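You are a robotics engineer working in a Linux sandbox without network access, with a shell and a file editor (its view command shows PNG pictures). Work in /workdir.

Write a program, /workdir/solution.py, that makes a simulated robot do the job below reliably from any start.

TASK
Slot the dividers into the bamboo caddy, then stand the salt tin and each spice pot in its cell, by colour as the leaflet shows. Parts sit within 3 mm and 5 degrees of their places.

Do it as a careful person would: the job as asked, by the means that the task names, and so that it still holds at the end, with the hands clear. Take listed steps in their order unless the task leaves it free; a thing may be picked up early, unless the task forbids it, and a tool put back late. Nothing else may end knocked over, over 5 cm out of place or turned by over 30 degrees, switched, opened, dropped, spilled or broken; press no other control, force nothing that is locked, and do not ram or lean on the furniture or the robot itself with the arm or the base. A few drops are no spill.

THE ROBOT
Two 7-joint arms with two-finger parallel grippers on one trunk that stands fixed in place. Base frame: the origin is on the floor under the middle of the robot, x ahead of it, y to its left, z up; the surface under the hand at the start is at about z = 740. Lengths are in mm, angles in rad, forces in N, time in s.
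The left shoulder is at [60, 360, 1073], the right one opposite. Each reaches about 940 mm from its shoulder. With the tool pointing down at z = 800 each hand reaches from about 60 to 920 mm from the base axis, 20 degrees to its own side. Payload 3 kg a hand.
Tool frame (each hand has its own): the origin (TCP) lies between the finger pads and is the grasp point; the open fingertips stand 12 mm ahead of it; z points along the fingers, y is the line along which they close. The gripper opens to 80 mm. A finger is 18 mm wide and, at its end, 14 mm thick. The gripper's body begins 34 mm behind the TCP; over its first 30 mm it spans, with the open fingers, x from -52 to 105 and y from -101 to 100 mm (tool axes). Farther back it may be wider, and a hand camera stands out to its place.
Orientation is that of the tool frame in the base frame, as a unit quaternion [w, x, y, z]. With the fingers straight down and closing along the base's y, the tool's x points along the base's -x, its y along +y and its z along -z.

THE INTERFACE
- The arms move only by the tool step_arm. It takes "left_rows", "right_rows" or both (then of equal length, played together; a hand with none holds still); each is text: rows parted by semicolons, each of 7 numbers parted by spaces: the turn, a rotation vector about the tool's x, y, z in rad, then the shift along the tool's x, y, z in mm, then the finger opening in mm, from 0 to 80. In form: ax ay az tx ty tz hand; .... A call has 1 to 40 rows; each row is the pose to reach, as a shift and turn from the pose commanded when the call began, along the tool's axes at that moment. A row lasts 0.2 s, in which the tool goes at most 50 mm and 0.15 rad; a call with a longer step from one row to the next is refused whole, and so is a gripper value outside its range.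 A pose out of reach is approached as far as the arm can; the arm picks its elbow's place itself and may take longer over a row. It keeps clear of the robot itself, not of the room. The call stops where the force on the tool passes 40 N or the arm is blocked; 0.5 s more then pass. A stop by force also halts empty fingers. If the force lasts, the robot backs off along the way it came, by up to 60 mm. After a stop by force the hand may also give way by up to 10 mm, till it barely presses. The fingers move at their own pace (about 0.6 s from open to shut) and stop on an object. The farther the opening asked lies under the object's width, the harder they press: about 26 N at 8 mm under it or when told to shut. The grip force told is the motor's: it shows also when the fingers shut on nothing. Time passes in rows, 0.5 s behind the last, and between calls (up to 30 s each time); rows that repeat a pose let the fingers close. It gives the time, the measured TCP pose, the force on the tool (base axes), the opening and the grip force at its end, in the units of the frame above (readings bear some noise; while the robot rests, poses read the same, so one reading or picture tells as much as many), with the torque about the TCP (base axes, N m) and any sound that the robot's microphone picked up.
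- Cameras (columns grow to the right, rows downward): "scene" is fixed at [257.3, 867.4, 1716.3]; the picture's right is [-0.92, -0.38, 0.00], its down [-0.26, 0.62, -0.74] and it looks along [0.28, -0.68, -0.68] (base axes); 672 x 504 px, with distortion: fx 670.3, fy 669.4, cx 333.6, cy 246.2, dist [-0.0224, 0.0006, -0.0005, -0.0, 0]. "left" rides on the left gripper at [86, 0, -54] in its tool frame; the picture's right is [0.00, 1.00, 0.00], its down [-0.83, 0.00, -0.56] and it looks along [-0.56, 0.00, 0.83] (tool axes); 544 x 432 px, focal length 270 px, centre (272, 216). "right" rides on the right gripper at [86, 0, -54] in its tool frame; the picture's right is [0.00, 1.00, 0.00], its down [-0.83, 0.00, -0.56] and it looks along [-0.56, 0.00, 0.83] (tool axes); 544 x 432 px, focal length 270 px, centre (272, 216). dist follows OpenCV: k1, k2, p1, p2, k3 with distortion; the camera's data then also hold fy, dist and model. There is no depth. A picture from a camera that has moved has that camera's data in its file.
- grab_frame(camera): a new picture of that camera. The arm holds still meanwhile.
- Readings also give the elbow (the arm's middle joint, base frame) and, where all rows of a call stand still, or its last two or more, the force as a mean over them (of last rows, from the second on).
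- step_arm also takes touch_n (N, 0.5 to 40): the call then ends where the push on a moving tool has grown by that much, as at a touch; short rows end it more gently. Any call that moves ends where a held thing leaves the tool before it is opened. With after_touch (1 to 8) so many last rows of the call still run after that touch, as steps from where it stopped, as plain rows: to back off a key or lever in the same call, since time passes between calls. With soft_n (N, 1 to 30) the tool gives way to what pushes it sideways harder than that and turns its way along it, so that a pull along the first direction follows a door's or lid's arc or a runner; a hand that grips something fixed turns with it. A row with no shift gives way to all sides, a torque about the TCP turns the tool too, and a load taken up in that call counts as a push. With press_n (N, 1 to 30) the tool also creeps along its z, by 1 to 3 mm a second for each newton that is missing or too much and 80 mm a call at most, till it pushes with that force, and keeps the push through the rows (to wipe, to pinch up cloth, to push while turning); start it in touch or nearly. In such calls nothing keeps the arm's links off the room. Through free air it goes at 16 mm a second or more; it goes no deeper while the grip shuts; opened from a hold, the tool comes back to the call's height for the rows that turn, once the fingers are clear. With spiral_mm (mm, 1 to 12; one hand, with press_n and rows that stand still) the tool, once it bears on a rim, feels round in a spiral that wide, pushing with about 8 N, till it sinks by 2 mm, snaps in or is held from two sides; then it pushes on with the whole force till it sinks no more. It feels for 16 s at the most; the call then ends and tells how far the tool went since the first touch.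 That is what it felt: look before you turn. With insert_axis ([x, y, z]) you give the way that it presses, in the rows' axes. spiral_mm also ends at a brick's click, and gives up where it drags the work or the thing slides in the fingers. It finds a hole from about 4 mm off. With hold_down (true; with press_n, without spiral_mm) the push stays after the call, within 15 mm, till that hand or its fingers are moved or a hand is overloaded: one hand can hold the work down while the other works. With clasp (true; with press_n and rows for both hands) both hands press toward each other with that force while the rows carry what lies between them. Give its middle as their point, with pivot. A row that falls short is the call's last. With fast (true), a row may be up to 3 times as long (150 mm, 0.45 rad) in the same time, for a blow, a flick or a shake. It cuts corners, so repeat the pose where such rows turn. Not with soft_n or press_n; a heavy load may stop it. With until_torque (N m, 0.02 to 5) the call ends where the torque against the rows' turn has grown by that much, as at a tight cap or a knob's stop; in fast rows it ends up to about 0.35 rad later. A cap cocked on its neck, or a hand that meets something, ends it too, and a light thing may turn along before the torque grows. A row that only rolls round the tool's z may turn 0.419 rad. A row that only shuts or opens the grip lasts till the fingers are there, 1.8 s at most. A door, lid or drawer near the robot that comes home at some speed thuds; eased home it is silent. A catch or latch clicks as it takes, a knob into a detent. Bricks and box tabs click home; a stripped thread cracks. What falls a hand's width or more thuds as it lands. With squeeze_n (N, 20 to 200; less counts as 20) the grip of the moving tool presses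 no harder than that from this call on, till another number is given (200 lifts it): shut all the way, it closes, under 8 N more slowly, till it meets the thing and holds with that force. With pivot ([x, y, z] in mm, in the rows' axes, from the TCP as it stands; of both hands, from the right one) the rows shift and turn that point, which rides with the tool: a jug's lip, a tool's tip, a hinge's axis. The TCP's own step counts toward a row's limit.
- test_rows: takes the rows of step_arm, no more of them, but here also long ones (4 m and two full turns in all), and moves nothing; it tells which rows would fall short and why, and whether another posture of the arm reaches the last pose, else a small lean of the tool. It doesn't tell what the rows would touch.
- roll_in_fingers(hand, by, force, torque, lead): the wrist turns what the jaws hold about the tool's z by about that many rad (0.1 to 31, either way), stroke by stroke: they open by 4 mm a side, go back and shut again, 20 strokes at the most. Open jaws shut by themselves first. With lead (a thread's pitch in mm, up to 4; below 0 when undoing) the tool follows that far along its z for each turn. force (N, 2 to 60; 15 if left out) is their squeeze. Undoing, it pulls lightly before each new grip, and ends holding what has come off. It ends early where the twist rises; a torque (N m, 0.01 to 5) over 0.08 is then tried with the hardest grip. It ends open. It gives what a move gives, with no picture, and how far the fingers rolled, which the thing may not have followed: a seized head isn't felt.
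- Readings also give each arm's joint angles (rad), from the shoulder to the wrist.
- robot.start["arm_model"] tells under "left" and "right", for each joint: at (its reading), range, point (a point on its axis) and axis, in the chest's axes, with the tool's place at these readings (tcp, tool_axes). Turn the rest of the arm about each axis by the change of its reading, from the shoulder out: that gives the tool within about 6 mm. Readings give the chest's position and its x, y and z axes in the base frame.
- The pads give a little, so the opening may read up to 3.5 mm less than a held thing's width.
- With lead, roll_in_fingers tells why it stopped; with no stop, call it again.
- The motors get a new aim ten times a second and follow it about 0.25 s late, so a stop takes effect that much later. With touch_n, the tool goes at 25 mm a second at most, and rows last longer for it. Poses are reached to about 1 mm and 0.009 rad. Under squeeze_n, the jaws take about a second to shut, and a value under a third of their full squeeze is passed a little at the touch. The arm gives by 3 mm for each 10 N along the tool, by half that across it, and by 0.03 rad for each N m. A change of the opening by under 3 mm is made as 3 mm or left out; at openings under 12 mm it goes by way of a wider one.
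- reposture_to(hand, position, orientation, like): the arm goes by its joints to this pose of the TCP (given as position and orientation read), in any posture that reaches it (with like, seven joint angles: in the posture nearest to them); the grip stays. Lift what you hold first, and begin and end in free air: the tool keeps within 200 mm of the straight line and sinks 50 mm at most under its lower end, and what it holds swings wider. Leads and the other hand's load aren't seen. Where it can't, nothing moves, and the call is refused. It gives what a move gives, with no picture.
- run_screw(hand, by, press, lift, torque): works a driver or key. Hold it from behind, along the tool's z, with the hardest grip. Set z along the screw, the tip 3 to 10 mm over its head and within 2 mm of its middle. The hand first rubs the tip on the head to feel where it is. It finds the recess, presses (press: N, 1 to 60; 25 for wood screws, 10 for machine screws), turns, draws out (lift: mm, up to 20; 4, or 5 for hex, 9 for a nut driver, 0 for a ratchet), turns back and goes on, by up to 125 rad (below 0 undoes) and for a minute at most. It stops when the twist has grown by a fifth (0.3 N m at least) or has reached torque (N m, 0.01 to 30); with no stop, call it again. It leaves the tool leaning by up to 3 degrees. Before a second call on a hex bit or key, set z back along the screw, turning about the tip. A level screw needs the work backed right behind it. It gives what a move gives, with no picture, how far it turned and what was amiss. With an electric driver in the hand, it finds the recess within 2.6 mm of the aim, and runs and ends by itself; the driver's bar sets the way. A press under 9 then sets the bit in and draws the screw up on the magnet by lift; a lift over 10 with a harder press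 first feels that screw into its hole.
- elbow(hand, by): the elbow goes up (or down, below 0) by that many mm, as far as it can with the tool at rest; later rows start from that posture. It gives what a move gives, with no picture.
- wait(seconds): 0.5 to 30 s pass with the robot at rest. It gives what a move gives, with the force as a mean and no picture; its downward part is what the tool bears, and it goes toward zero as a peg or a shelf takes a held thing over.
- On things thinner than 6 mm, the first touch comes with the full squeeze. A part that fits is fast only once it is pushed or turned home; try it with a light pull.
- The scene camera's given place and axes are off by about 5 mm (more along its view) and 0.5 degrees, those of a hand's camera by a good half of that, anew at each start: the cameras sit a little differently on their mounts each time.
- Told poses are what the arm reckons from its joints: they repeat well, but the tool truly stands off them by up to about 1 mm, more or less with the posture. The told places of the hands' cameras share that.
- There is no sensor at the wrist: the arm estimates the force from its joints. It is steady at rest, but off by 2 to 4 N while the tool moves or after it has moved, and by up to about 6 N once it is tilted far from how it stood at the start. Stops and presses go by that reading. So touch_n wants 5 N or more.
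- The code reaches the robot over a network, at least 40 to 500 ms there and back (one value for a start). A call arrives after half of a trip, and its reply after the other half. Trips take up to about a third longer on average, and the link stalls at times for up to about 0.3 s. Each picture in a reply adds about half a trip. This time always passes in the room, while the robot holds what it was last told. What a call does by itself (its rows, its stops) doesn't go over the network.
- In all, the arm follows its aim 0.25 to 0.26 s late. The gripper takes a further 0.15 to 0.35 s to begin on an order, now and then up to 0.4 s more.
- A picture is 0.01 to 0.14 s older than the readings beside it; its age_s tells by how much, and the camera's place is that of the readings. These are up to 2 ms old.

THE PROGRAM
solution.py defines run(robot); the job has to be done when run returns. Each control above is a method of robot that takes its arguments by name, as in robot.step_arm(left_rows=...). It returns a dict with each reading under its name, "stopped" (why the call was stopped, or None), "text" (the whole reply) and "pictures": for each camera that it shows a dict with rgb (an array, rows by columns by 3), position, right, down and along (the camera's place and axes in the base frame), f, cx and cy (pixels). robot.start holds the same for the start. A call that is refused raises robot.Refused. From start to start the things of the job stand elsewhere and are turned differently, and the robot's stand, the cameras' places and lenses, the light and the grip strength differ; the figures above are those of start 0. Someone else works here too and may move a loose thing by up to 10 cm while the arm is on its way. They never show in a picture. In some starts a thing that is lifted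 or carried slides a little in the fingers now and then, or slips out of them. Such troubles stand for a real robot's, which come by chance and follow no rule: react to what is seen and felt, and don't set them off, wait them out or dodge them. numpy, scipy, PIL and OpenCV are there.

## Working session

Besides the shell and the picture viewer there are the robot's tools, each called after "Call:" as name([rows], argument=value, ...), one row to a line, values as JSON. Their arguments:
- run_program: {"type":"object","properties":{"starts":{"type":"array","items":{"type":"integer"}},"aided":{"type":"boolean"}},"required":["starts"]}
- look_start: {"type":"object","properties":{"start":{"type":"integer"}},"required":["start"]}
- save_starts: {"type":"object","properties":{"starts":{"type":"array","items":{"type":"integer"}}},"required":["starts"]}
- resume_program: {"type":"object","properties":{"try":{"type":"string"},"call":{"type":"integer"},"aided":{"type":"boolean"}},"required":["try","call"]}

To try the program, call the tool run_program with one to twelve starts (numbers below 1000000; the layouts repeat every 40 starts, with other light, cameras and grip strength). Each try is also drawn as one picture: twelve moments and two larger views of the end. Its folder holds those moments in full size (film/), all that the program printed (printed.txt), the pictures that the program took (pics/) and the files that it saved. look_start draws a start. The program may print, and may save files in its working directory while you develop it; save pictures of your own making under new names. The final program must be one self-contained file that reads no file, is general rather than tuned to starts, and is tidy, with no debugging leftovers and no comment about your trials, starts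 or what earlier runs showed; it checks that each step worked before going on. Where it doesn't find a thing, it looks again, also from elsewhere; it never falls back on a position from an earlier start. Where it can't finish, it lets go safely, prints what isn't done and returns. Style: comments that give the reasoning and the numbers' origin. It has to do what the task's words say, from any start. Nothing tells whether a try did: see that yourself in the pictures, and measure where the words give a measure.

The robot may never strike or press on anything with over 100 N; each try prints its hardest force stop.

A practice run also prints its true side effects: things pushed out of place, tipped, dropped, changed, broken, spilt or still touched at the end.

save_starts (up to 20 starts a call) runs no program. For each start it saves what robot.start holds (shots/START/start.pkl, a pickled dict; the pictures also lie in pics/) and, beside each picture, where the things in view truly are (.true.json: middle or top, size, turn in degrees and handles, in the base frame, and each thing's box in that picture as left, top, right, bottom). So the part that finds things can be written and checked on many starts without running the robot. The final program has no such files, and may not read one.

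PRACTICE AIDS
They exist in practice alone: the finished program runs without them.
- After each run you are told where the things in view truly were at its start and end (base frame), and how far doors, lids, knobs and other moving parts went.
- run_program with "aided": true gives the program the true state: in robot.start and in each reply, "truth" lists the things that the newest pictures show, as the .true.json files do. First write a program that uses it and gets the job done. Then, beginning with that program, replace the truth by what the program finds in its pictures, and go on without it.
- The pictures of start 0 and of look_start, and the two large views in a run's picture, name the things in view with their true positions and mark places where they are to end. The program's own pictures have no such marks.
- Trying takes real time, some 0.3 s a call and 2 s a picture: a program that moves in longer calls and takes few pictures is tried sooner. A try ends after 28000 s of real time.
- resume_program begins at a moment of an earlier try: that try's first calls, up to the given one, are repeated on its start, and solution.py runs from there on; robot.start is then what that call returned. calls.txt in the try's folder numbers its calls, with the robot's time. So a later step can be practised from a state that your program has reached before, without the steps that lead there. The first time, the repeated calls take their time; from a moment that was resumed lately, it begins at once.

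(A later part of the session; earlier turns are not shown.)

```bash
cd /workdir && ls && wc -l parts/* solution.py && cat build.sh && cat parts/10_geometry.py parts/20_parts.py
```

```text
build.sh
dev
parts
pics
runs
shots
solution.py
start0
tab.py
   153 parts/10_geometry.py
   102 parts/20_parts.py
   248 parts/30_vision.py
   120 parts/35_search.py
   176 parts/40_arm.py
   159 parts/50_plan.py
   181 parts/55_bench.py
   493 parts/60_job.py
  1642 solution.py
  3274 total
#!/bin/bash
# build.sh [final | resume RUN PIC]
cd /workdir
python - "$@" <<'PY'
import glob,sys,pickle,base64
s='\n\n\n'.join(open(f).read().strip('\n') for f in sorted(glob.glob('parts/*.py')))+'\n'
if 'final' not in sys.argv: s+=open('dev/debug.py').read()
if 'resume' in sys.argv:
    S=pickle.load(open(f'runs/{sys.argv[2]}/shots.pkl','rb')); i=int(sys.argv[3]); d={k:v for k,v in S[i].items() if k not in('png','data','truth')}
    d.setdefault('origin',None); d['cams']={x['hand']:(x['seat'],x['error'],x['grey']) for x in S}
    s=s.replace('#RESUME','_RESUME = %r'%base64.b64encode(pickle.dumps(d))); print('resume at call',d['call'],'- 1')
compile(s,'solution.py','exec'); open('solution.py','w').write(s); print(len(s.splitlines()),'lines')
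PY
import collections
import contextlib
import functools
import itertools

import cv2
import numpy as np
from scipy.ndimage import gaussian_filter1d
from scipy.optimize import linear_sum_assignment
from scipy.spatial import ConvexHull
from scipy.spatial.transform import Rotation

TABLE_Z = 740.0      # the work surface, from the robot's description
HANDS = ("left", "right")


# ----------------------------------------------------------------------------
# Poses (4 x 4 matrices) and shapes
# ----------------------------------------------------------------------------

def pose(shift=(0, 0, 0), turn=(0, 0, 0)):
    """A pose from a shift and a rotation vector."""
    matrix = np.eye(4)
    matrix[:3, :3] = cv2.Rodrigues(np.array(turn, float))[0]
    matrix[:3, 3] = shift
    return matrix


def on_table(x, y, yaw=0.0):
    return pose((x, y, TABLE_Z), (0, 0, yaw))


def inverse(matrix):
    return np.linalg.inv(matrix)


def apply(matrix, points):
    return np.asarray(points, float) @ matrix[:3, :3].T + matrix[:3, 3]


def twist(matrix):
    """Shift and rotation vector of a pose, as six numbers."""
    return np.r_[matrix[:3, 3], Rotation.from_matrix(matrix[:3, :3]).as_rotvec()]


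def shifted(matrix, shift):
    """The same pose, moved along the base axes."""
    return pose(shift) @ matrix


def at_height(matrix, z):
    return shifted(matrix, (0, 0, z - matrix[2, 3]))


def yaw_of(matrix):
    return np.arctan2(matrix[1, 0], matrix[0, 0])


def lean_of(matrix):
    """The angle between a pose's z axis and the vertical."""
    return np.arccos(np.clip(matrix[2, 2], -1, 1))


def wrap(angle):
    return (angle + np.pi) % (2 * np.pi) - np.pi


def unit(vectors):
    return vectors / np.maximum(np.linalg.norm(vectors, axis=-1, keepdims=True), 1e-9)


def box(xs, ys, zs):
    return np.array(list(itertools.product(xs, ys, zs)), float)


def lathe(profile, sides=48):
    """The corners of a body of revolution; the profile lists (radius, height)."""
    angles = np.arange(sides) * 2 * np.pi / sides
    return np.array([(r * np.cos(a), r * np.sin(a), z) for r, z in profile for a in angles])


def rounded_box(length, width, radius, levels):
    """The corners of an upright box with round edges; the levels list (inset, height)."""
    return np.array([(sx * (length / 2 - radius + (radius - inset) * np.cos(a)),
                      sy * (width / 2 - radius + (radius - inset) * np.sin(a)), z)
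                     for inset, z in levels for sx in (-1, 1) for sy in (-1, 1)
                     for a in np.linspace(0, np.pi / 2, 5)])


def plank(x0, x1, z0, z1, half, lead_ins=()):
    """An upright board along x. The lead-ins name corners (x, z) that are chamfered."""
    outline = []
    for x, z in itertools.product((x0, x1), (z0, z1)):
        if (x, z) in lead_ins:
            outline += [(x + LEAD_IN * np.sign(x0 + x1 - 2 * x), z), (x, z + LEAD_IN * np.sign(z0 + z1 - 2 * z))]
        else:
            outline.append((x, z))
    return np.array([(x, y, z) for x, z in outline for y in (-half, half)], float)


class Shape:
    """A rigid thing made of convex pieces, with points along its edges to fit pictures to."""

    def __init__(self, pieces, spacing=4.0):
        hulls = [ConvexHull(piece) for piece in pieces]
        self.pieces, self.corners = pieces, np.vstack(pieces)
        self.planes = [np.unique(hull.equations.round(6), axis=0) for hull in hulls]
        self.centre = (self.corners.min(0) + self.corners.max(0)) / 2
        self.size = np.ptp(self.corners, axis=0)
        self.radius = np.linalg.norm(self.corners - self.centre, axis=1).max()
        rows = []
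        for index, hull in enumerate(hulls):
            edges = np.array(list(self._edge_points(hull, spacing)))
            # Where two pieces meet there is a seam or a hollow corner, and no clean edge.
            for other, planes in enumerate(self.planes):
                if other != index:
                    edges = edges[(edges[:, 0] @ planes[:, :3].T + planes[:, 3]).max(1) > 0.05]
            rows.append(edges)
        self.points, self.tangents, self.face_a, self.face_b = np.vstack(rows).transpose(1, 0, 2)
        self.sharp = (self.face_a * self.face_b).sum(1) < 0.3
        self.faint = False       # whether the edges inside its outline often fail to show

    @staticmethod
    def _edge_points(hull, spacing):
        for face, neighbours in enumerate(hull.neighbors):
            for corner, other in enumerate(neighbours):
                a, b = hull.equations[face, :3], hull.equations[other, :3]
                if other > face and a @ b < 0.9999:
                    start, end = hull.points[np.delete(hull.simplices[face], corner)]
                    count = max(1, round(np.linalg.norm(end - start) / spacing))
                    for k in range(count):
                        yield start + (end - start) * (k + 0.5) / count, unit(end - start), a, b

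    def hides(self, eye, points, margin):
        """Which points this shape, grown by the margin, hides from the eye (all in its frame)."""
        rays = points - eye
        along = np.clip(rays @ (self.centre - eye) / (rays * rays).sum(1), 0, 1)
        near = np.linalg.norm(eye + along[:, None] * rays - self.centre, axis=1) < self.radius + margin + 1
        hidden = np.zeros(len(points), bool)
        if near.any():
            for planes in self.planes:
                height = planes[:, :3] @ eye + planes[:, 3] - margin
                rate = rays[near] @ planes[:, :3].T
                cross = -height / np.where(np.abs(rate) < 1e-9, 1e-9, rate)
                enter = np.where(rate < -1e-9, cross, 0).max(1)
                hidden[near] |= enter < np.where(rate < -1e-9, 1, np.minimum(cross, 1)).min(1)
        return hidden

    def gap(self, points):
        """A lower bound of each point's distance from the shape (in its frame); below 0 inside."""
        return np.min([(points @ planes[:, :3].T + planes[:, 3]).max(1) for planes in self.planes], axis=0)


# ----------------------------------------------------------------------------
# The parts. All sizes were measured from close pictures; each part's origin
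# lies in the middle of its underside, with x along its length.
# ----------------------------------------------------------------------------

SLOT = 7.0           # width of grooves and notches; the dividers are 6 thick
LEAD_IN = 1.5        # chamfer at the mouths of the slots and at the dividers' lower corners
FLOOR, RIM = 6.0, 46.0     # of the caddy, over its underside
HOLDER_FLOOR = 8.0


def caddy_pieces():
    """Outer walls 6 thick, lined with 4 mm boards that leave the grooves open between them.

    Seen from the front (the side with the plate and three grooves), x runs right and y back.
    """
    pieces = [box((-121, 121), (-61, 61), (0, FLOOR))]
    pieces += [box((-127, 127), (s * 61, s * 67), (0, RIM)) for s in (-1, 1)]
    pieces += [box((s * 121, s * 127), (-61, 61), (0, RIM)) for s in (-1, 1)]
    for yaw, offset, half, grooves in ((0, 59, 121, (-60, 60)), (0, -59, 121, (-60, 0, 60)),
                                       (np.pi / 2, 119, 57, (0,)), (np.pi / 2, -119, 57, (0,))):
        ends = [-half] + [groove + s * SLOT / 2 for groove in grooves for s in (-1, 1)] + [half]
        for x0, x1 in zip(ends[::2], ends[1::2]):
            liner = plank(x0, x1, FLOOR, RIM, 2, [(x, RIM) for x in (x0, x1) if abs(x) != half])
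            pieces.append(apply(pose(turn=(0, 0, yaw)) @ pose((0, offset, 0)), liner))
    return pieces


def divider_pieces(length, lower_notches=(), upper_notches=()):
    """A board 6 thick and 40 high, with notches to half its height at the given x."""
    pieces = []
    for z0, z1, edge, notches in ((0, 20, 0, lower_notches), (20, 40, 40, upper_notches)):
        ends = [-length / 2] + [notch + s * SLOT / 2 for notch in notches for s in (-1, 1)] + [length / 2]
        for x0, x1 in zip(ends[::2], ends[1::2]):
            if x1 > x0:
                pieces.append(plank(x0, x1, z0, z1, 3, [(x, edge) for x in (x0, x1) if edge == 0 or abs(x) < length / 2]))
    return pieces


def finger_pieces(opening):
    """The pads, and the shanks that slant outward from them, in the tool's frame."""
    pad = box((-9, 9), (0, 14), (-6, 12))
    shank = np.vstack([box((-9, 9), (6, 14), (-6,)), box((-11, 11), (14, 27), (-24, -45))])
    return [(piece + (0, opening / 2, 0)) * (1, s, 1) for s in (-1, 1) for piece in (pad, shank)]


@functools.cache
def fingers_shape(opening):
    return Shape(finger_pieces(opening), 30)


@functools.cache
def hand_shape(opening):
    """All of the gripper: fingers, body, the block on its back, camera with its stay, wrist."""
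    return Shape(finger_pieces(opening) + [
        box((-30, 30), (-101, 101), (-34, -115)), box((-52, -30), (-19, 19), (-43, -85)),
        np.vstack([box((72, 110), (-16, 16), (-56, -72)), box((84, 98), (-16, 16), (-42,)), box((30,), (-8, 8), (-98,))]),
        lathe([(60, -115), (60, -270)], 8)], 8)


class Kind:
    """A sort of part: its exact shape, a plain one for keeping clear of it, and how to hold it."""

    def __init__(self, pieces, hull=None, turns=(0, np.pi), spacing=4.0,
                 width=6.0, tip_depth=22.0, grip_spots=(0,), grip_line=0.0):
        self.shape = Shape(pieces, spacing)
        corners = self.shape.corners
        self.hull = Shape(hull or [box(*zip(corners.min(0), corners.max(0)))], 8)
        self.height = self.shape.size[2]
        self.turns = turns                 # the turns about z that leave it the same
        self.width = width                 # between the fingers
        self.tip_depth = tip_depth         # how far the fingertips reach down from its top
        self.grip_spots = grip_spots       # at which x the fingers may take it,
        self.grip_line = grip_line         # and at which y


CADDY_WALLS = [box(xs, ys, (0, RIM)) for s in (-1, 1)
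               for xs, ys in (((-127, 127), (s * 57, s * 67)), ((s * 117, s * 127), (-57, 57)))]
CADDY = Kind(caddy_pieces(), caddy_pieces()[:1] + CADDY_WALLS, width=10, grip_spots=(-30, 30, -90, 90), grip_line=-62)
# The grip spots keep the fingers off the upper notches, and inside the cells once the divider is home.
LONG = Kind(divider_pieces(241, upper_notches=(-60, 0, 60)), spacing=2.5, grip_spots=(-15, 15, -30, 30, -45, 45, -76, 76))
CROSS = Kind(divider_pieces(121, lower_notches=(0,)), spacing=2.5, grip_spots=(-22, 22, -32, 32))
SHORT = Kind(divider_pieces(63.5, lower_notches=(28.75,)), turns=(0,), spacing=2.0, grip_spots=(-1, -7, 5))   # +x end: a tab
DIVIDERS = (LONG, CROSS, SHORT)
# A pot is held by its cap, 18 high: between the bodies of pots in their cells no finger fits.
POT_PROFILES = ([(23, 0), (25, 2), (25, 58), (18.5, 68)], [(19, 68), (19, 86)])
POT = Kind([lathe(profile) for profile in POT_PROFILES], [lathe(profile, 16) for profile in POT_PROFILES],
           turns=tuple(np.radians(range(0, 360, 15))), width=38, tip_depth=16)
POT.shape.faint = True
TIN = Kind([rounded_box(108, 48, 4, [(2, 0), (0, 2), (0, 72)]),
            rounded_box(109, 49, 5, [(0.5, 72), (0, 73), (0, 80), (2, 82)])]
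           + [box((-50, 50), (s * 24, s * 24.2), (2, 29)) for s in (-1, 1)],         # its teal bands
           width=49, tip_depth=26, grip_spots=(0, -15, 15))

# The leaflet is a sheet of 420 x 300 that leans back by 30 degrees on a foot 193 deep;
# its origin is under the middle of its lower edge.
SHEET = pose((0, 0, 5), (-np.pi / 6, 0, 0))
SHEET_CORNERS = apply(SHEET, box((-210, 210), (0, 1), (0, 300)))
LEAFLET = Kind([SHEET_CORNERS], [np.vstack([SHEET_CORNERS, box((-210, 210), (0, 193), (0,))])], turns=(0,), spacing=8)


TABLE = Shape([box((0, 1200), (-900, 900), (TABLE_Z - 200, TABLE_Z))], 400)
```

```bash
cd /workdir && cat parts/40_arm.py parts/50_plan.py
```

```text
# ----------------------------------------------------------------------------
# The arms
# ----------------------------------------------------------------------------

FINGERS_DOWN = pose(turn=(0, np.pi, 0))      # with the camera toward the robot
# From the arm's model: upper arm and forearm are 327 and 392 mm long, the forearm's own axis
# dips 12 degrees more than its line, and the wrist lies 207 mm behind the TCP and 88 mm to its side.
UPPER_ARM, FOREARM, FOREARM_DIP, WRIST_BACK, WRIST_ASIDE = 327.0, 392.0, np.radians(12), 207.0, 88.0
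FULL_STRETCH = UPPER_ARM + FOREARM
ROLL_RANGE, BEND_RANGE = 2.86, 0.576         # of the last joint either way, and of the wrist backward
SPARE = 8.0                                  # of the stretch, kept for corrections
ROW_SHIFT, ROW_TURN = 40.0, 0.13             # a little under what a row may ask
HIGH_Z = 1060.0                              # about where the hands start, clear of everything
TOUCH = 7.0                                  # clear of the 2 to 4 N by which the force is off in motion


class Trouble(Exception):
    """A step did not go as planned, so the table has to be looked at again."""


def hand_pose(position, yaw=0.0, pitch=0.0, spin=0.0):
    """Fingers down, pitched about the line along which they close, then spun about themselves."""
    return pose(position, (0, 0, yaw)) @ pose(turn=(0, pitch, 0)) @ pose(turn=(0, 0, spin)) @ FINGERS_DOWN


def apart(first, second):
    """The distance and the angle between two poses."""
    return np.linalg.norm(twist(inverse(first) @ second).reshape(2, 3), axis=1)


class Arm:
    def __init__(self, robot, hand):
        self.robot, self.hand = robot, hand
        self.side = 1 if hand == "left" else -1
        self.shoulder = np.array(robot.start["chest position"]) + (60, 360 * self.side, 0)
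        self.opening = 80.0
        self.load, self.held = None, None      # the thing in the fingers, its pose in the tool's frame
        self.span = 0.0                        # and its width between them
        self.bite = 0.0                        # the opening that was read as they closed on it
        self._read(robot.start)
        self.ranges = np.array(robot.start["arm_model"][hand]["range"])
        self.easy_posture = robot.start["arm_model"][hand]["at"]       # elbow up, fingers down
        self.aim = self.tool                   # the pose last commanded, from which rows count
        self.camera = Camera(inverse(self.tool) @ told_pose(robot.start["pictures"][hand]))

    def _read(self, reply):
        w, x, y, z = reply[self.hand + "_orientation"]
        self.tool = pose(reply[self.hand + "_position"], Rotation.from_quat((x, y, z, w)).as_rotvec())
        self.width, self.joints = reply[self.hand + "_grip_width"], np.array(reply[self.hand + "_joint angles"])

    def holds(self):
        """Whether the fingers stand at the load's width. The pads give by up to 3.5 mm."""
        return abs(self.width - self.span) < 4

    def dangles(self):
        """Whether a divider has slid till it hangs by a corner. On that the pads give more than
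        on its face; otherwise the opening is steady to 0.2 mm."""
        return self.load is not None and self.load.kind in DIVIDERS and self.width < self.bite - 0.6

    def bearing(self, point):
        return np.arctan2(point[1] - self.shoulder[1], point[0] - self.shoulder[0])

    def roll(self, tool):
        """How far the last joint stands from the middle of its range, which lies 45 degrees inward."""
        yaw = np.arctan2(-tool[0, 1], tool[1, 1])
        return wrap(yaw - self.bearing(tool[:3, 3]) + self.side * np.pi / 4)

    def wrist(self, tool):
        """Where the wrist lies, from the shoulder, with the elbow up."""
        axis = tool[:3, 2]
        flange = tool[:3, 3] - WRIST_BACK * axis - self.shoulder
        outward = unit(flange * (1, 1, 0))
        return flange - WRIST_ASIDE * unit(outward - (outward @ axis) * axis)

    def stretch(self, tool):
        return np.linalg.norm(self.wrist(tool))

    def bend(self, tool):
        """How far the wrist bends backward, as it does when the hand leans out close to the trunk."""
        wrist, length = self.wrist(tool), min(self.stretch(tool), FULL_STRETCH)
        dip = FOREARM_DIP - np.arcsin(unit(wrist)[2]) + np.arccos((FOREARM ** 2 + length ** 2 - UPPER_ARM ** 2) / (2 * FOREARM * length))
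        return dip - np.arctan2(-tool[2, 2], tool[:3, 2] @ unit(wrist * (1, 1, 0)))

    def reaches(self, tool, spare=SPARE):
        return (240 < self.stretch(tool) < FULL_STRETCH - spare
                and abs(self.roll(tool)) < ROLL_RANGE - 0.2 and self.bend(tool) < BEND_RANGE - 0.2)

    def line(self, start, end, step=ROW_SHIFT):
        """Poses on the straight way to the end, turning the way round that the last joint allows."""
        yaw = self.roll(end) - self.roll(start) + wrap(self.bearing(end[:3, 3]) - self.bearing(start[:3, 3]))
        rest = twist(inverse(pose(turn=(0, 0, yaw)) @ start) @ end)[3:]
        shift = end[:3, 3] - start[:3, 3]
        count = int(max(np.linalg.norm(shift) / step, (abs(yaw) + np.linalg.norm(rest)) / ROW_TURN)) + 1
        facing = shifted(start, -start[:3, 3])
        return [pose(start[:3, 3] + part * shift, (0, 0, part * yaw)) @ facing @ pose(turn=part * rest)
                for part in np.arange(1, count + 1) / count]

    def path(self, waypoints, step=ROW_SHIFT):
        """Poses along the waypoints. The arm lags a row and a bit behind, so it rests at each corner."""
        return [place for start, end in itertools.pairwise((self.aim, *waypoints)) for place in (*self.line(start, end, step), end)]

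    def rows(self, poses):
        steps = (twist(inverse(self.aim) @ place) for place in poses)
        text = "; ".join(" ".join(f"{value:.5f}" for value in (*step[3:], *step[:3], self.opening)) for step in steps)
        return {self.hand + "_rows": text}

    def passes(self, waypoints, other, goal):
        """Whether the robot would let this arm go by the waypoints, and then the other one to its goal."""
        first, then = self.path(waypoints)[::-3][::-1], other.path([goal], 20)
        rows = self.rows(first + first[-1:] * len(then)) | other.rows([other.aim] * len(first) + then)
        return "would meet" not in self.robot.test_rows(**rows)["text"]

    def follow(self, poses, **options):
        """Play poses as rows. Gives the reason if the last one was not reached, else None."""
        while poses:
            # A call takes 40 rows, and a rotation vector wraps at half a turn.
            batch = list(itertools.takewhile(lambda place: apart(self.aim, place)[1] < 2.8, poses[:40]))
            try:
                reply = self.robot.step_arm(**self.rows(batch), **options)
            except self.robot.Refused as refusal:
                raise Trouble(f"a move of the {self.hand} arm was refused: {refusal}") from refusal
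            self._read(reply)
            self.aim, poses = batch[-1], poses[len(batch):]
            # After a stop, or where the arm fell short, the rows count from where it stands.
            short = apart(self.aim, self.tool)
            if reply["stopped"] or (short > (2.5, 0.02)).any():
                self.aim = self.tool
            if reply["stopped"] or (short > (6, 0.06)).any():
                return reply["stopped"] or "it fell short"
        return None

    def move(self, *waypoints, step=ROW_SHIFT, **options):
        """Go through free air."""
        stopped = self.follow(self.path(waypoints, step), **options)
        if stopped:
            raise Trouble(f"the {self.hand} arm did not arrive: {stopped}")

    def unwind(self, margin=0.1):
        """Take up an easy posture again if a joint is all but at its end, or within the margin
        for the three that wind up as the arm swings its elbow round."""
        if (np.abs(self.ranges - self.joints[:, None]).min(1) > (margin, 0.1, margin, 0.1, margin, 0.1, 0.1)).all():
            return
        x, y, _ = self.tool[:3, 3]
        goal = hand_pose((np.clip(x, 450, 600), y, HIGH_Z), self.bearing((x, y)))
        self.follow(self.line(self.aim, at_height(self.aim, HIGH_Z)))       # as far as it can, for the tool may sink on its way
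        with contextlib.suppress(self.robot.Refused):       # then nothing has moved, and it goes on as it is
            self._read(self.robot.reposture_to(hand=self.hand, position=goal[:3, 3].tolist(), like=self.easy_posture,
                                               orientation=np.roll(Rotation.from_matrix(goal[:3, :3]).as_quat(), 1).tolist()))
            self.aim = self.tool

    def feel_down(self, z, force=TOUCH, step=5.0):
        """Sink until the TCP is at this height or the push has grown by force. Gives what is left of the way."""
        self.follow(self.line(self.aim, shifted(self.aim, (0, 0, z - self.tool[2, 3])), step), touch_n=force)
        return self.tool[2, 3] - z

    def centre(self, point, target):
        """Shift level until a point of the tool stands over the target.

        The arm takes up its aim in steps of about 1 mm, so half of that is the best to be had,
        and the aim is nudged by less than a step so that the right one is not skipped.
        """
        for _ in range(5):
            miss = (target - apply(self.tool, point)) * (1, 1, 0)
            if np.abs(miss).max() < 0.55:
                break
            miss *= np.abs(miss) > 0.4
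            self.follow([shifted(self.aim, np.sign(miss) * np.maximum(np.abs(miss) - 0.5, 0.5))] * 2)

        self.opening = float(opening)
        self.follow([self.aim] * 2)

    def look(self):
        picture = Picture(self.robot.grab_frame(camera=self.hand)["pictures"][self.hand], self.camera, self.width)
        self.tool = picture.tool       # the same pose as the readings, but told with more digits
        return picture
# ----------------------------------------------------------------------------
# Planning: which hand takes a thing how, and by which way it gets there
# ----------------------------------------------------------------------------

# Hands and loads travel 30 mm over the tallest thing of the job, a pot in its cell, wherever
# the things were last seen: someone may have moved one into the way.
SAFE_Z = TABLE_Z + FLOOR + POT.height + 30
ROOM = 16.0          # more clearance than this is not worth any effort
APPROACH = 24.0      # the fingers come down this much wider than a part, 12 mm a side
RELEASE = 9.0        # and open by this much to let go; the next cap is 22 mm away, a finger 14 thick
STEEPEST = np.radians(52)        # leaning farther, the wrist comes too near the table

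# A way to hold a part: the tool's pose in the part's frame, and the width between the fingers.
Grip = collections.namedtuple("Grip", "tool span")


def clearance(body, obstacles, enough=ROOM):
    """The least gap between two lists of (shape, pose), up to enough."""
    least = enough
    for (shape, place), (other, where) in itertools.product(body, obstacles):
        into = inverse(where) @ place
        for solid, points in ((other, apply(into, shape.points)), (shape, apply(inverse(into), other.points))):
            near = points[(np.abs(points - solid.centre) < solid.size / 2 + least).all(1)]
            if len(near):
                least = min(least, solid.gap(near).min())
    return least


def body_of(arm, tool):
    """The hand at this pose, with what it holds."""
    hand = [(hand_shape(round(arm.opening if arm.load is None else arm.span)), tool)]
    return hand + ([(arm.load.kind.hull, tool @ arm.held)] if arm.load else [])


def lifted(arm, tool):
    """The pose straight above, if need be, at which hand and load are over SAFE_Z."""
    lowest = min(apply(place, shape.corners)[:, 2].min() for shape, place in body_of(arm, tool))
    if arm.dangles():
        lowest = tool[2, 3] - 2 * arm.load.kind.shape.radius
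    return shifted(tool, (0, 0, max(0.0, SAFE_Z - lowest)))


def route(arm, goal, tall):
    """Waypoints up, across and down to the goal, or None. To pass the tall obstacles, the hand draws back or rises."""
    ends = [lifted(arm, arm.aim), lifted(arm, goal)]
    needed = min(clearance(body_of(arm, end), tall) for end in ends) - 2
    for back, rise in ((0, 0), (60, 0), (0, 60), (130, 0), (60, 120), (200, 60), (130, 190)):
        detour = [shifted(end, (-back, 0, rise)) for end in ends] if back or rise else []
        points = [arm.aim, ends[0], *detour, ends[1], goal]
        path = [tool for start, end in itertools.pairwise(points[1:-1]) for tool in arm.line(start, end)]
        if all(arm.stretch(tool) < FULL_STRETCH and arm.bend(tool) < BEND_RANGE - 0.1
               and clearance(body_of(arm, tool), tall) > needed for tool in path):
            return [end for start, end in itertools.pairwise(points) if not np.allclose(start, end)]
    return None


def strain(arm, tool, spare):
    """A cost for working near the limits of an arm; a pitch of 10 degrees costs 1."""
    level = abs(tool[2, 1]) < 0.13 and -tool[2, 2] > np.cos(STEEPEST)       # the fingers close level, from above
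    if not (level and arm.reaches(tool, spare) and arm.reaches(shifted(tool, (0, 0, 120)))):
        return np.inf
    return 3 * max(0, (arm.stretch(tool) - FULL_STRETCH + 45) / 37) ** 2 + (arm.roll(tool) / 2.2) ** 4


def best_tool(arm, kind, place, grip, margin, obstacles):
    """Of the tool poses that have a part at this place in this grip, the best, and its cost.

    The fingers stand open by the margin. Wide open they forgive a miss, so then the arm may
    stretch all the way.
    """
    tools = [place @ pose(turn=(0, 0, turn)) @ grip.tool for turn in kind.turns]
    costs = [strain(arm, tool, SPARE if margin < APPROACH else 0) for tool in tools]
    best, least = None, np.inf
    for cost, tool in sorted(zip(costs, tools), key=lambda pair: pair[0]):
        if cost >= least:
            break
        hand = [(hand_shape(round(grip.span + margin)), tool)]
        gap = clearance(hand, obstacles)
        cost += 5 * (1 - gap / ROOM) ** 2
        if cost < least and gap > 1.5 and clearance(hand, [(kind.hull, place)]) > 2:
            best, least = tool, cost
    return best, least


@functools.cache
def grips(kind):
    """The ways to hold a part, as (cost, Grip), cheapest first.

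    Pitching the hand about the line along which it closes keeps the pads flat on the part
    and adds up to 120 mm of reach. The steep pitches serve for a pot that has fallen over.
    """
    found = []
    steepest = 90 if kind is POT else 40
    for degrees, along in itertools.product(range(-steepest, steepest + 1, 10), kind.grip_spots):
        pitch = np.radians(degrees)
        tip = 12 * np.cos(pitch) + 9 * abs(np.sin(pitch))        # the finger's lowest corner, under the TCP
        for flip in (0, np.pi) if kind in (SHORT, CADDY) else (0,):
            tool = hand_pose((along, kind.grip_line, kind.height - kind.tip_depth + tip), flip, pitch)
            found.append((abs(degrees / 10) ** 1.4 + abs(along) / 12, Grip(tool, kind.width)))
    if kind is POT:       # by its body it cannot go into its cell, but to where its cap is free
        for degrees, side, z in itertools.product(range(50, 171, 20), (-1, 1), (14, 30, 46)):
            found.append((30 + abs(degrees - 90) / 20, Grip(hand_pose((0, 0, z), 0, np.radians(degrees) * side), kind.shape.size[0])))
    return sorted(found, key=lambda pair: pair[0])


def plan_carry(arms, kind, start, goal, obstacles):
    """The best arm and Grip for taking a part from start to goal, or None."""
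    best, least = None, np.inf
    for (cost, grip), arm in itertools.product(grips(kind), arms):
        if cost >= least:
            break
        tool, to_pick = best_tool(arm, kind, start, grip, APPROACH, obstacles)
        if cost + to_pick < least:
            total = cost + to_pick + best_tool(arm, kind, goal, grip, RELEASE, obstacles)[1]
            if total < least:
                best, least = (arm, Grip(inverse(start) @ tool, grip.span)), total
    return best


def looking_at(arm, point, distance, yaw, lean, spin=0.0, slant=0.42):
    """The tool pose from which the camera sees the point at this slant to the tool's z.

    The part of the picture that the fingers leave free lies about 0.42 rad off the tool's z.
    """
    seen_at = arm.camera.told_seat[:3, 3] + distance * np.array([-np.sin(slant), 0, np.cos(slant)])
    return lifted(arm, hand_pose(point, yaw, -lean, spin) @ pose(-seen_at))


def can_hover(arm, tool, tall):
    return arm.reaches(tool) and arm.stretch(tool) < FULL_STRETCH - 20 and clearance(body_of(arm, tool), tall) >= ROOM


def viewpoint(arm, point, spin, distance, tall, slant=0.42):
    """A pose for looking down at a point, or None. The hand leans out only as far as the reach demands."""
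    tools = (looking_at(arm, point, distance, arm.bearing(point), lean, spin, slant) for lean in np.radians((0, 10, 20, 30, 40)))
    return next((tool for tool in tools if can_hover(arm, tool, tall)), None)


def watch_posts(arm, worker, place, blockers):
    """Poses from which to watch the worker's divider at this place from the side, best first.

    They lie as low as is safe, to see under the hand that works, and at least 25 degrees to this
    arm's side of the other, for straight behind a hand lies its forearm. The best show the most
    of the upright edges, which tell where the divider is along its length.
    """
    shape = worker.load.kind.shape
    uprights = apply(place, shape.points[np.abs(shape.tangents[:, 2]) > 0.9])
    centre = apply(place, shape.centre)
    posts = []
    for distance, degrees in itertools.product(range(230, 451, 20), range(-60, 61, 10)):
        yaw = arm.bearing(centre) + np.radians(degrees)
        if arm.side * (worker.bearing(centre) - yaw) < np.radians(25):
            continue
        tool = looking_at(arm, centre, distance, yaw, np.radians(45), slant=0.7)
        eye, shown = apply(tool, arm.camera.told_seat[:3, 3]), np.ones(len(uprights), bool)
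        for other, where in blockers:
            shown &= ~other.hides(apply(inverse(where), eye), apply(inverse(where), uprights), 2)
        posts.append((shown.mean() * np.sin(yaw - yaw_of(place)) ** 2 / distance * (1 - (degrees / 130) ** 2), tool))
    return [tool for _, tool in sorted(posts, key=lambda post: -post[0])]
```

```bash
cd /workdir && cat parts/55_bench.py
```

```text
# ----------------------------------------------------------------------------
# What is where
# ----------------------------------------------------------------------------

HALF_TURN = pose(turn=(0, 0, np.pi))
# A thing that is where it is thought to be shows 70 to 100 % of its edge points, and chance
# edges in a cluttered picture give about 30 %.
GOOD_SUPPORT, FULL_SUPPORT = 0.6, 0.85
POT_COLOURS = ("black", "blue", "red", "yellow", "green", "orange")
# The pots' cells in the leaflet's order: beside the tin first, then the front row.
POT_CELLS = ((-90, 30), (90, 30), (-90, -30), (-30, -30), (30, -30), (90, -30))
# The leaflet's last panel shows the caddy from above: its middle on the sheet, and its scale.
PLAN_MIDDLE, PLAN_SCALE = np.array([101, 0, 45]), 0.512


def seat_at(x, y, degrees=0):
    return pose((x, y, FLOOR), (0, 0, np.radians(degrees)))


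DIVIDER_SEATS = ((LONG, seat_at(0, 0)), (CROSS, seat_at(-60, 0, 90)), (CROSS, seat_at(60, 0, 90)), (SHORT, seat_at(0, -28.75, 90)))


@functools.cache
def caddy_with(count):
    """The caddy with its first so many dividers, which tell its place where its ends are hidden."""
    return Shape(caddy_pieces() + [apply(seat, piece) for kind, seat in DIVIDER_SEATS[:count] for piece in kind.shape.pieces])


class Thing:
    def __init__(self, name, kind, colour, seat=None):
        self.name, self.kind, self.colour = name, kind, colour
        self.seat = seat         # the pose in the caddy that it is to have
        self.place = None        # its pose when last seen; None while it is held or not found
        self.origin = None       # where it was last picked up
        self.seated = False


class Bench:
    """The things of the job, and how to find them in pictures."""

    def __init__(self):
        self.caddy, self.leaflet = Thing("caddy", CADDY, "wood"), Thing("leaflet", LEAFLET, None)
        self.dividers = [Thing(name + " divider", kind, "walnut", seat)
                         for name, (kind, seat) in zip(("long", "left cross", "right cross", "short"), DIVIDER_SEATS)]
        self.tin = Thing("salt tin", TIN, None, seat_at(0, 30))
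        self.pots = [Thing(colour + " pot", POT, colour) for colour in POT_COLOURS]
        # In this order things are sought: each explains away what a later one might be taken for.
        self.things = [self.caddy, self.tin, *self.pots, self.leaflet, *self.dividers]
        self.bare = []           # places on the table with nothing foreign on them

    @property
    def parts(self):
        """In the leaflet's order."""
        return [*self.dividers, self.tin, *self.pots]

    def seated(self):
        return [part for part in self.parts if part.seated]

    def known(self, but):
        return [thing for thing in self.things if thing.place is not None and thing not in but]

    def shapes(self, *but):
        return [(thing.kind.shape, thing.place) for thing in self.known(but)]

    def obstacles(self, *but):
        return [(thing.kind.hull, thing.place) for thing in self.known(but)] + [(TABLE, np.eye(4))]

    def goal_of(self, part):
        return self.caddy.place @ part.seat

    def set_place(self, thing, place):
        """Note where a thing is. What is seated rides with the caddy."""
        for part in self.seated() if thing is self.caddy else ():
            part.place = place @ inverse(thing.place) @ part.place
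        thing.place = place

    def measure(self, thing, pictures, doubt=5.0, guess=None, spread=None, frame=None, nudges=()):
        """Fit a thing near where it was last seen, by its colour first. While the fit is poor,
        try by edges alone, and from the guess changed by each of the nudges."""
        guess = thing.place if guess is None else guess
        frame = pose(guess[:3, 3], (0, 0, yaw_of(guess))) if frame is None else frame
        if spread is None:        # the turn of an upright pot does not show
            spread = STANDING[:5] + (1e-3 if thing.kind is POT and abs(guess[2, 2]) > 0.9 else STANDING[5],)
        shape, others = thing.kind.shape, self.shapes(thing)
        if thing is self.caddy:
            inside = [divider for divider in self.dividers if divider.seated]
            shape, others = caddy_with(len(inside)), self.shapes(thing, *inside)
            nudges = [pose((x, 0, 0)) for x in (-6, 6)]       # its long edges fit anywhere along it
        fits = []
        for nudge, colour in itertools.product((np.eye(4), *nudges), dict.fromkeys((thing.colour, None))):
            fits.append(fit(shape, colour, guess @ nudge, pictures, others, spread, frame, doubt))
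            if fits[-1].support > FULL_SUPPORT:
                break
        return max(fits, key=lambda found: found.support)

    def confirm(self, thing, pictures, doubt=5.0, spread=None):
        found = self.measure(thing, pictures, doubt, spread=spread)
        if found.support < (0.72 if thing is self.caddy else GOOD_SUPPORT) or found.count < 20:
            raise Trouble(f"the {thing.name} is not where it was")
        self.set_place(thing, found.place)

    def find(self, thing, pictures, support=0.5):
        """Seek a thing all over the table. Once the work has begun, a part may have fallen over."""
        rests, spread = ["racked" if thing.kind in DIVIDERS else "standing"], STANDING
        if thing in self.parts and any(part.origin is not None for part in self.parts):
            rests += {POT: ["lying", "upside down"], TIN: ["lying"]}.get(thing.kind, ["lying", "lying over"])
            spread = TUMBLED if thing.kind in DIVIDERS else STANDING
        colour, riders = ("bamboo", self.seated()) if thing is self.caddy else (thing.colour, [])
        found = search(thing.kind, colour, pictures, self.shapes(thing, *riders), rests, spread)
        if not (found and found.likeness > 0.2 and found.support > support):
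            return False
        if thing is self.caddy and thing.place is not None and found.place[:2, 0] @ thing.place[:2, 0] < 0:
            found.place = found.place @ HALF_TURN        # it has been moved, but hardly turned round
        self.set_place(thing, found.place)
        return True

    def take_stock(self, pictures, held):
        """Check every loose thing that these pictures should show, and seek those that are gone.
        Gives the things that are still missing."""
        missing = []
        for thing in self.things:
            if thing.seated or thing in held:
                continue
            found = self.measure(thing, pictures) if thing.place is not None else None
            if found and found.support > GOOD_SUPPORT and found.count > 50:
                self.set_place(thing, found.place)
            elif found is None or (found.expected > 50 and found.support <= GOOD_SUPPORT and thing is not self.leaflet):
                missing.append(thing)
        for thing in missing:
            if thing is not self.caddy:       # its last place still tells which side is its front
                thing.place = None
        return [thing for thing in missing if not self.find(thing, pictures)]

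    def face_caddy(self, pictures):
        """Settle which long wall is the front: it has a groove in the middle, which shows dark."""
        def brightness(xs, side):
            points = apply(self.caddy.place, box(xs, (59 * side,), (RIM,)))
            return np.mean([sample(picture.hsv, picture.project(points)[0])[:, 2] for picture in pictures])

        front, back = (brightness((-1.5, 0, 1.5), side) / brightness((-14, -11, 11, 14), side) for side in (-1, 1))
        if abs(front - back) < 0.15:          # the groove is about half as bright as the rim
            raise Trouble("the caddy's front cannot be told from its back")
        if back < front:
            self.caddy.place = self.caddy.place @ HALF_TURN

    def colour_shares(self, patches, colours, pictures, but=()):
        """How much of each patch of points shows each colour, leaving out what known things cover."""
        hits, counts = np.zeros((len(patches), len(colours))), np.ones((len(patches), 1))
        for picture in pictures:
            pixels, seen = picture.project(np.array(patches))
            seen = seen * sample(picture.uncovered(self.shapes(*but)), pixels)
            counts[:, 0] += seen.sum(1)
            hits += np.stack([(seen * sample(picture.mask(colour), pixels)).sum(1) for colour in colours], axis=1)
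        return hits / counts

    def read_leaflet(self, pictures):
        """Give each pot the cell that the leaflet shows in its colour."""
        disc = box((-4, 0, 4), (0,), (-4, 0, 4))        # the printed caps are 19 mm wide
        patches = [apply(self.leaflet.place @ SHEET, PLAN_MIDDLE + PLAN_SCALE * np.array([x, 0, y]) + disc) for x, y in POT_CELLS]
        shares = self.colour_shares(patches, [pot.colour for pot in self.pots], pictures, [self.leaflet])
        cells, pots = linear_sum_assignment(-shares)
        if (shares[cells, pots] < 0.5).sum() > 1:       # five cells settle the sixth
            raise Trouble("the leaflet cannot be read")
        self.pots = [self.pots[index] for index in pots]
        for pot, cell in zip(self.pots, POT_CELLS):
            pot.seat = seat_at(*cell)

    def map_table(self, pictures):
        """Note where the table is bare, in the part of it that both arms reach with ease."""
        cells = sorted(itertools.product(range(420, 700, 35), range(-210, 211, 35)), key=lambda xy: np.hypot(xy[0] - 540, xy[1]))
        patch = box(range(-48, 49, 8), range(-48, 49, 8), (0,))
        shares = self.colour_shares([apply(on_table(*cell), patch) for cell in cells], ["table"], pictures)
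        self.bare = [on_table(*cell) for cell, (share,) in zip(cells, shares) if share > 0.95]

    def free_spots(self, part):
        """Upright poses on the table where a part may stay for a while, with room for the fingers round it."""
        others = self.obstacles(part)[:-1]
        for spot, yaw in itertools.product(self.bare, (0,) if part.kind is POT else (0, np.pi / 2)):
            place = spot @ pose(turn=(0, 0, yaw))
            if clearance([(part.kind.hull, place)], others, 45) >= 45:
                yield place
```

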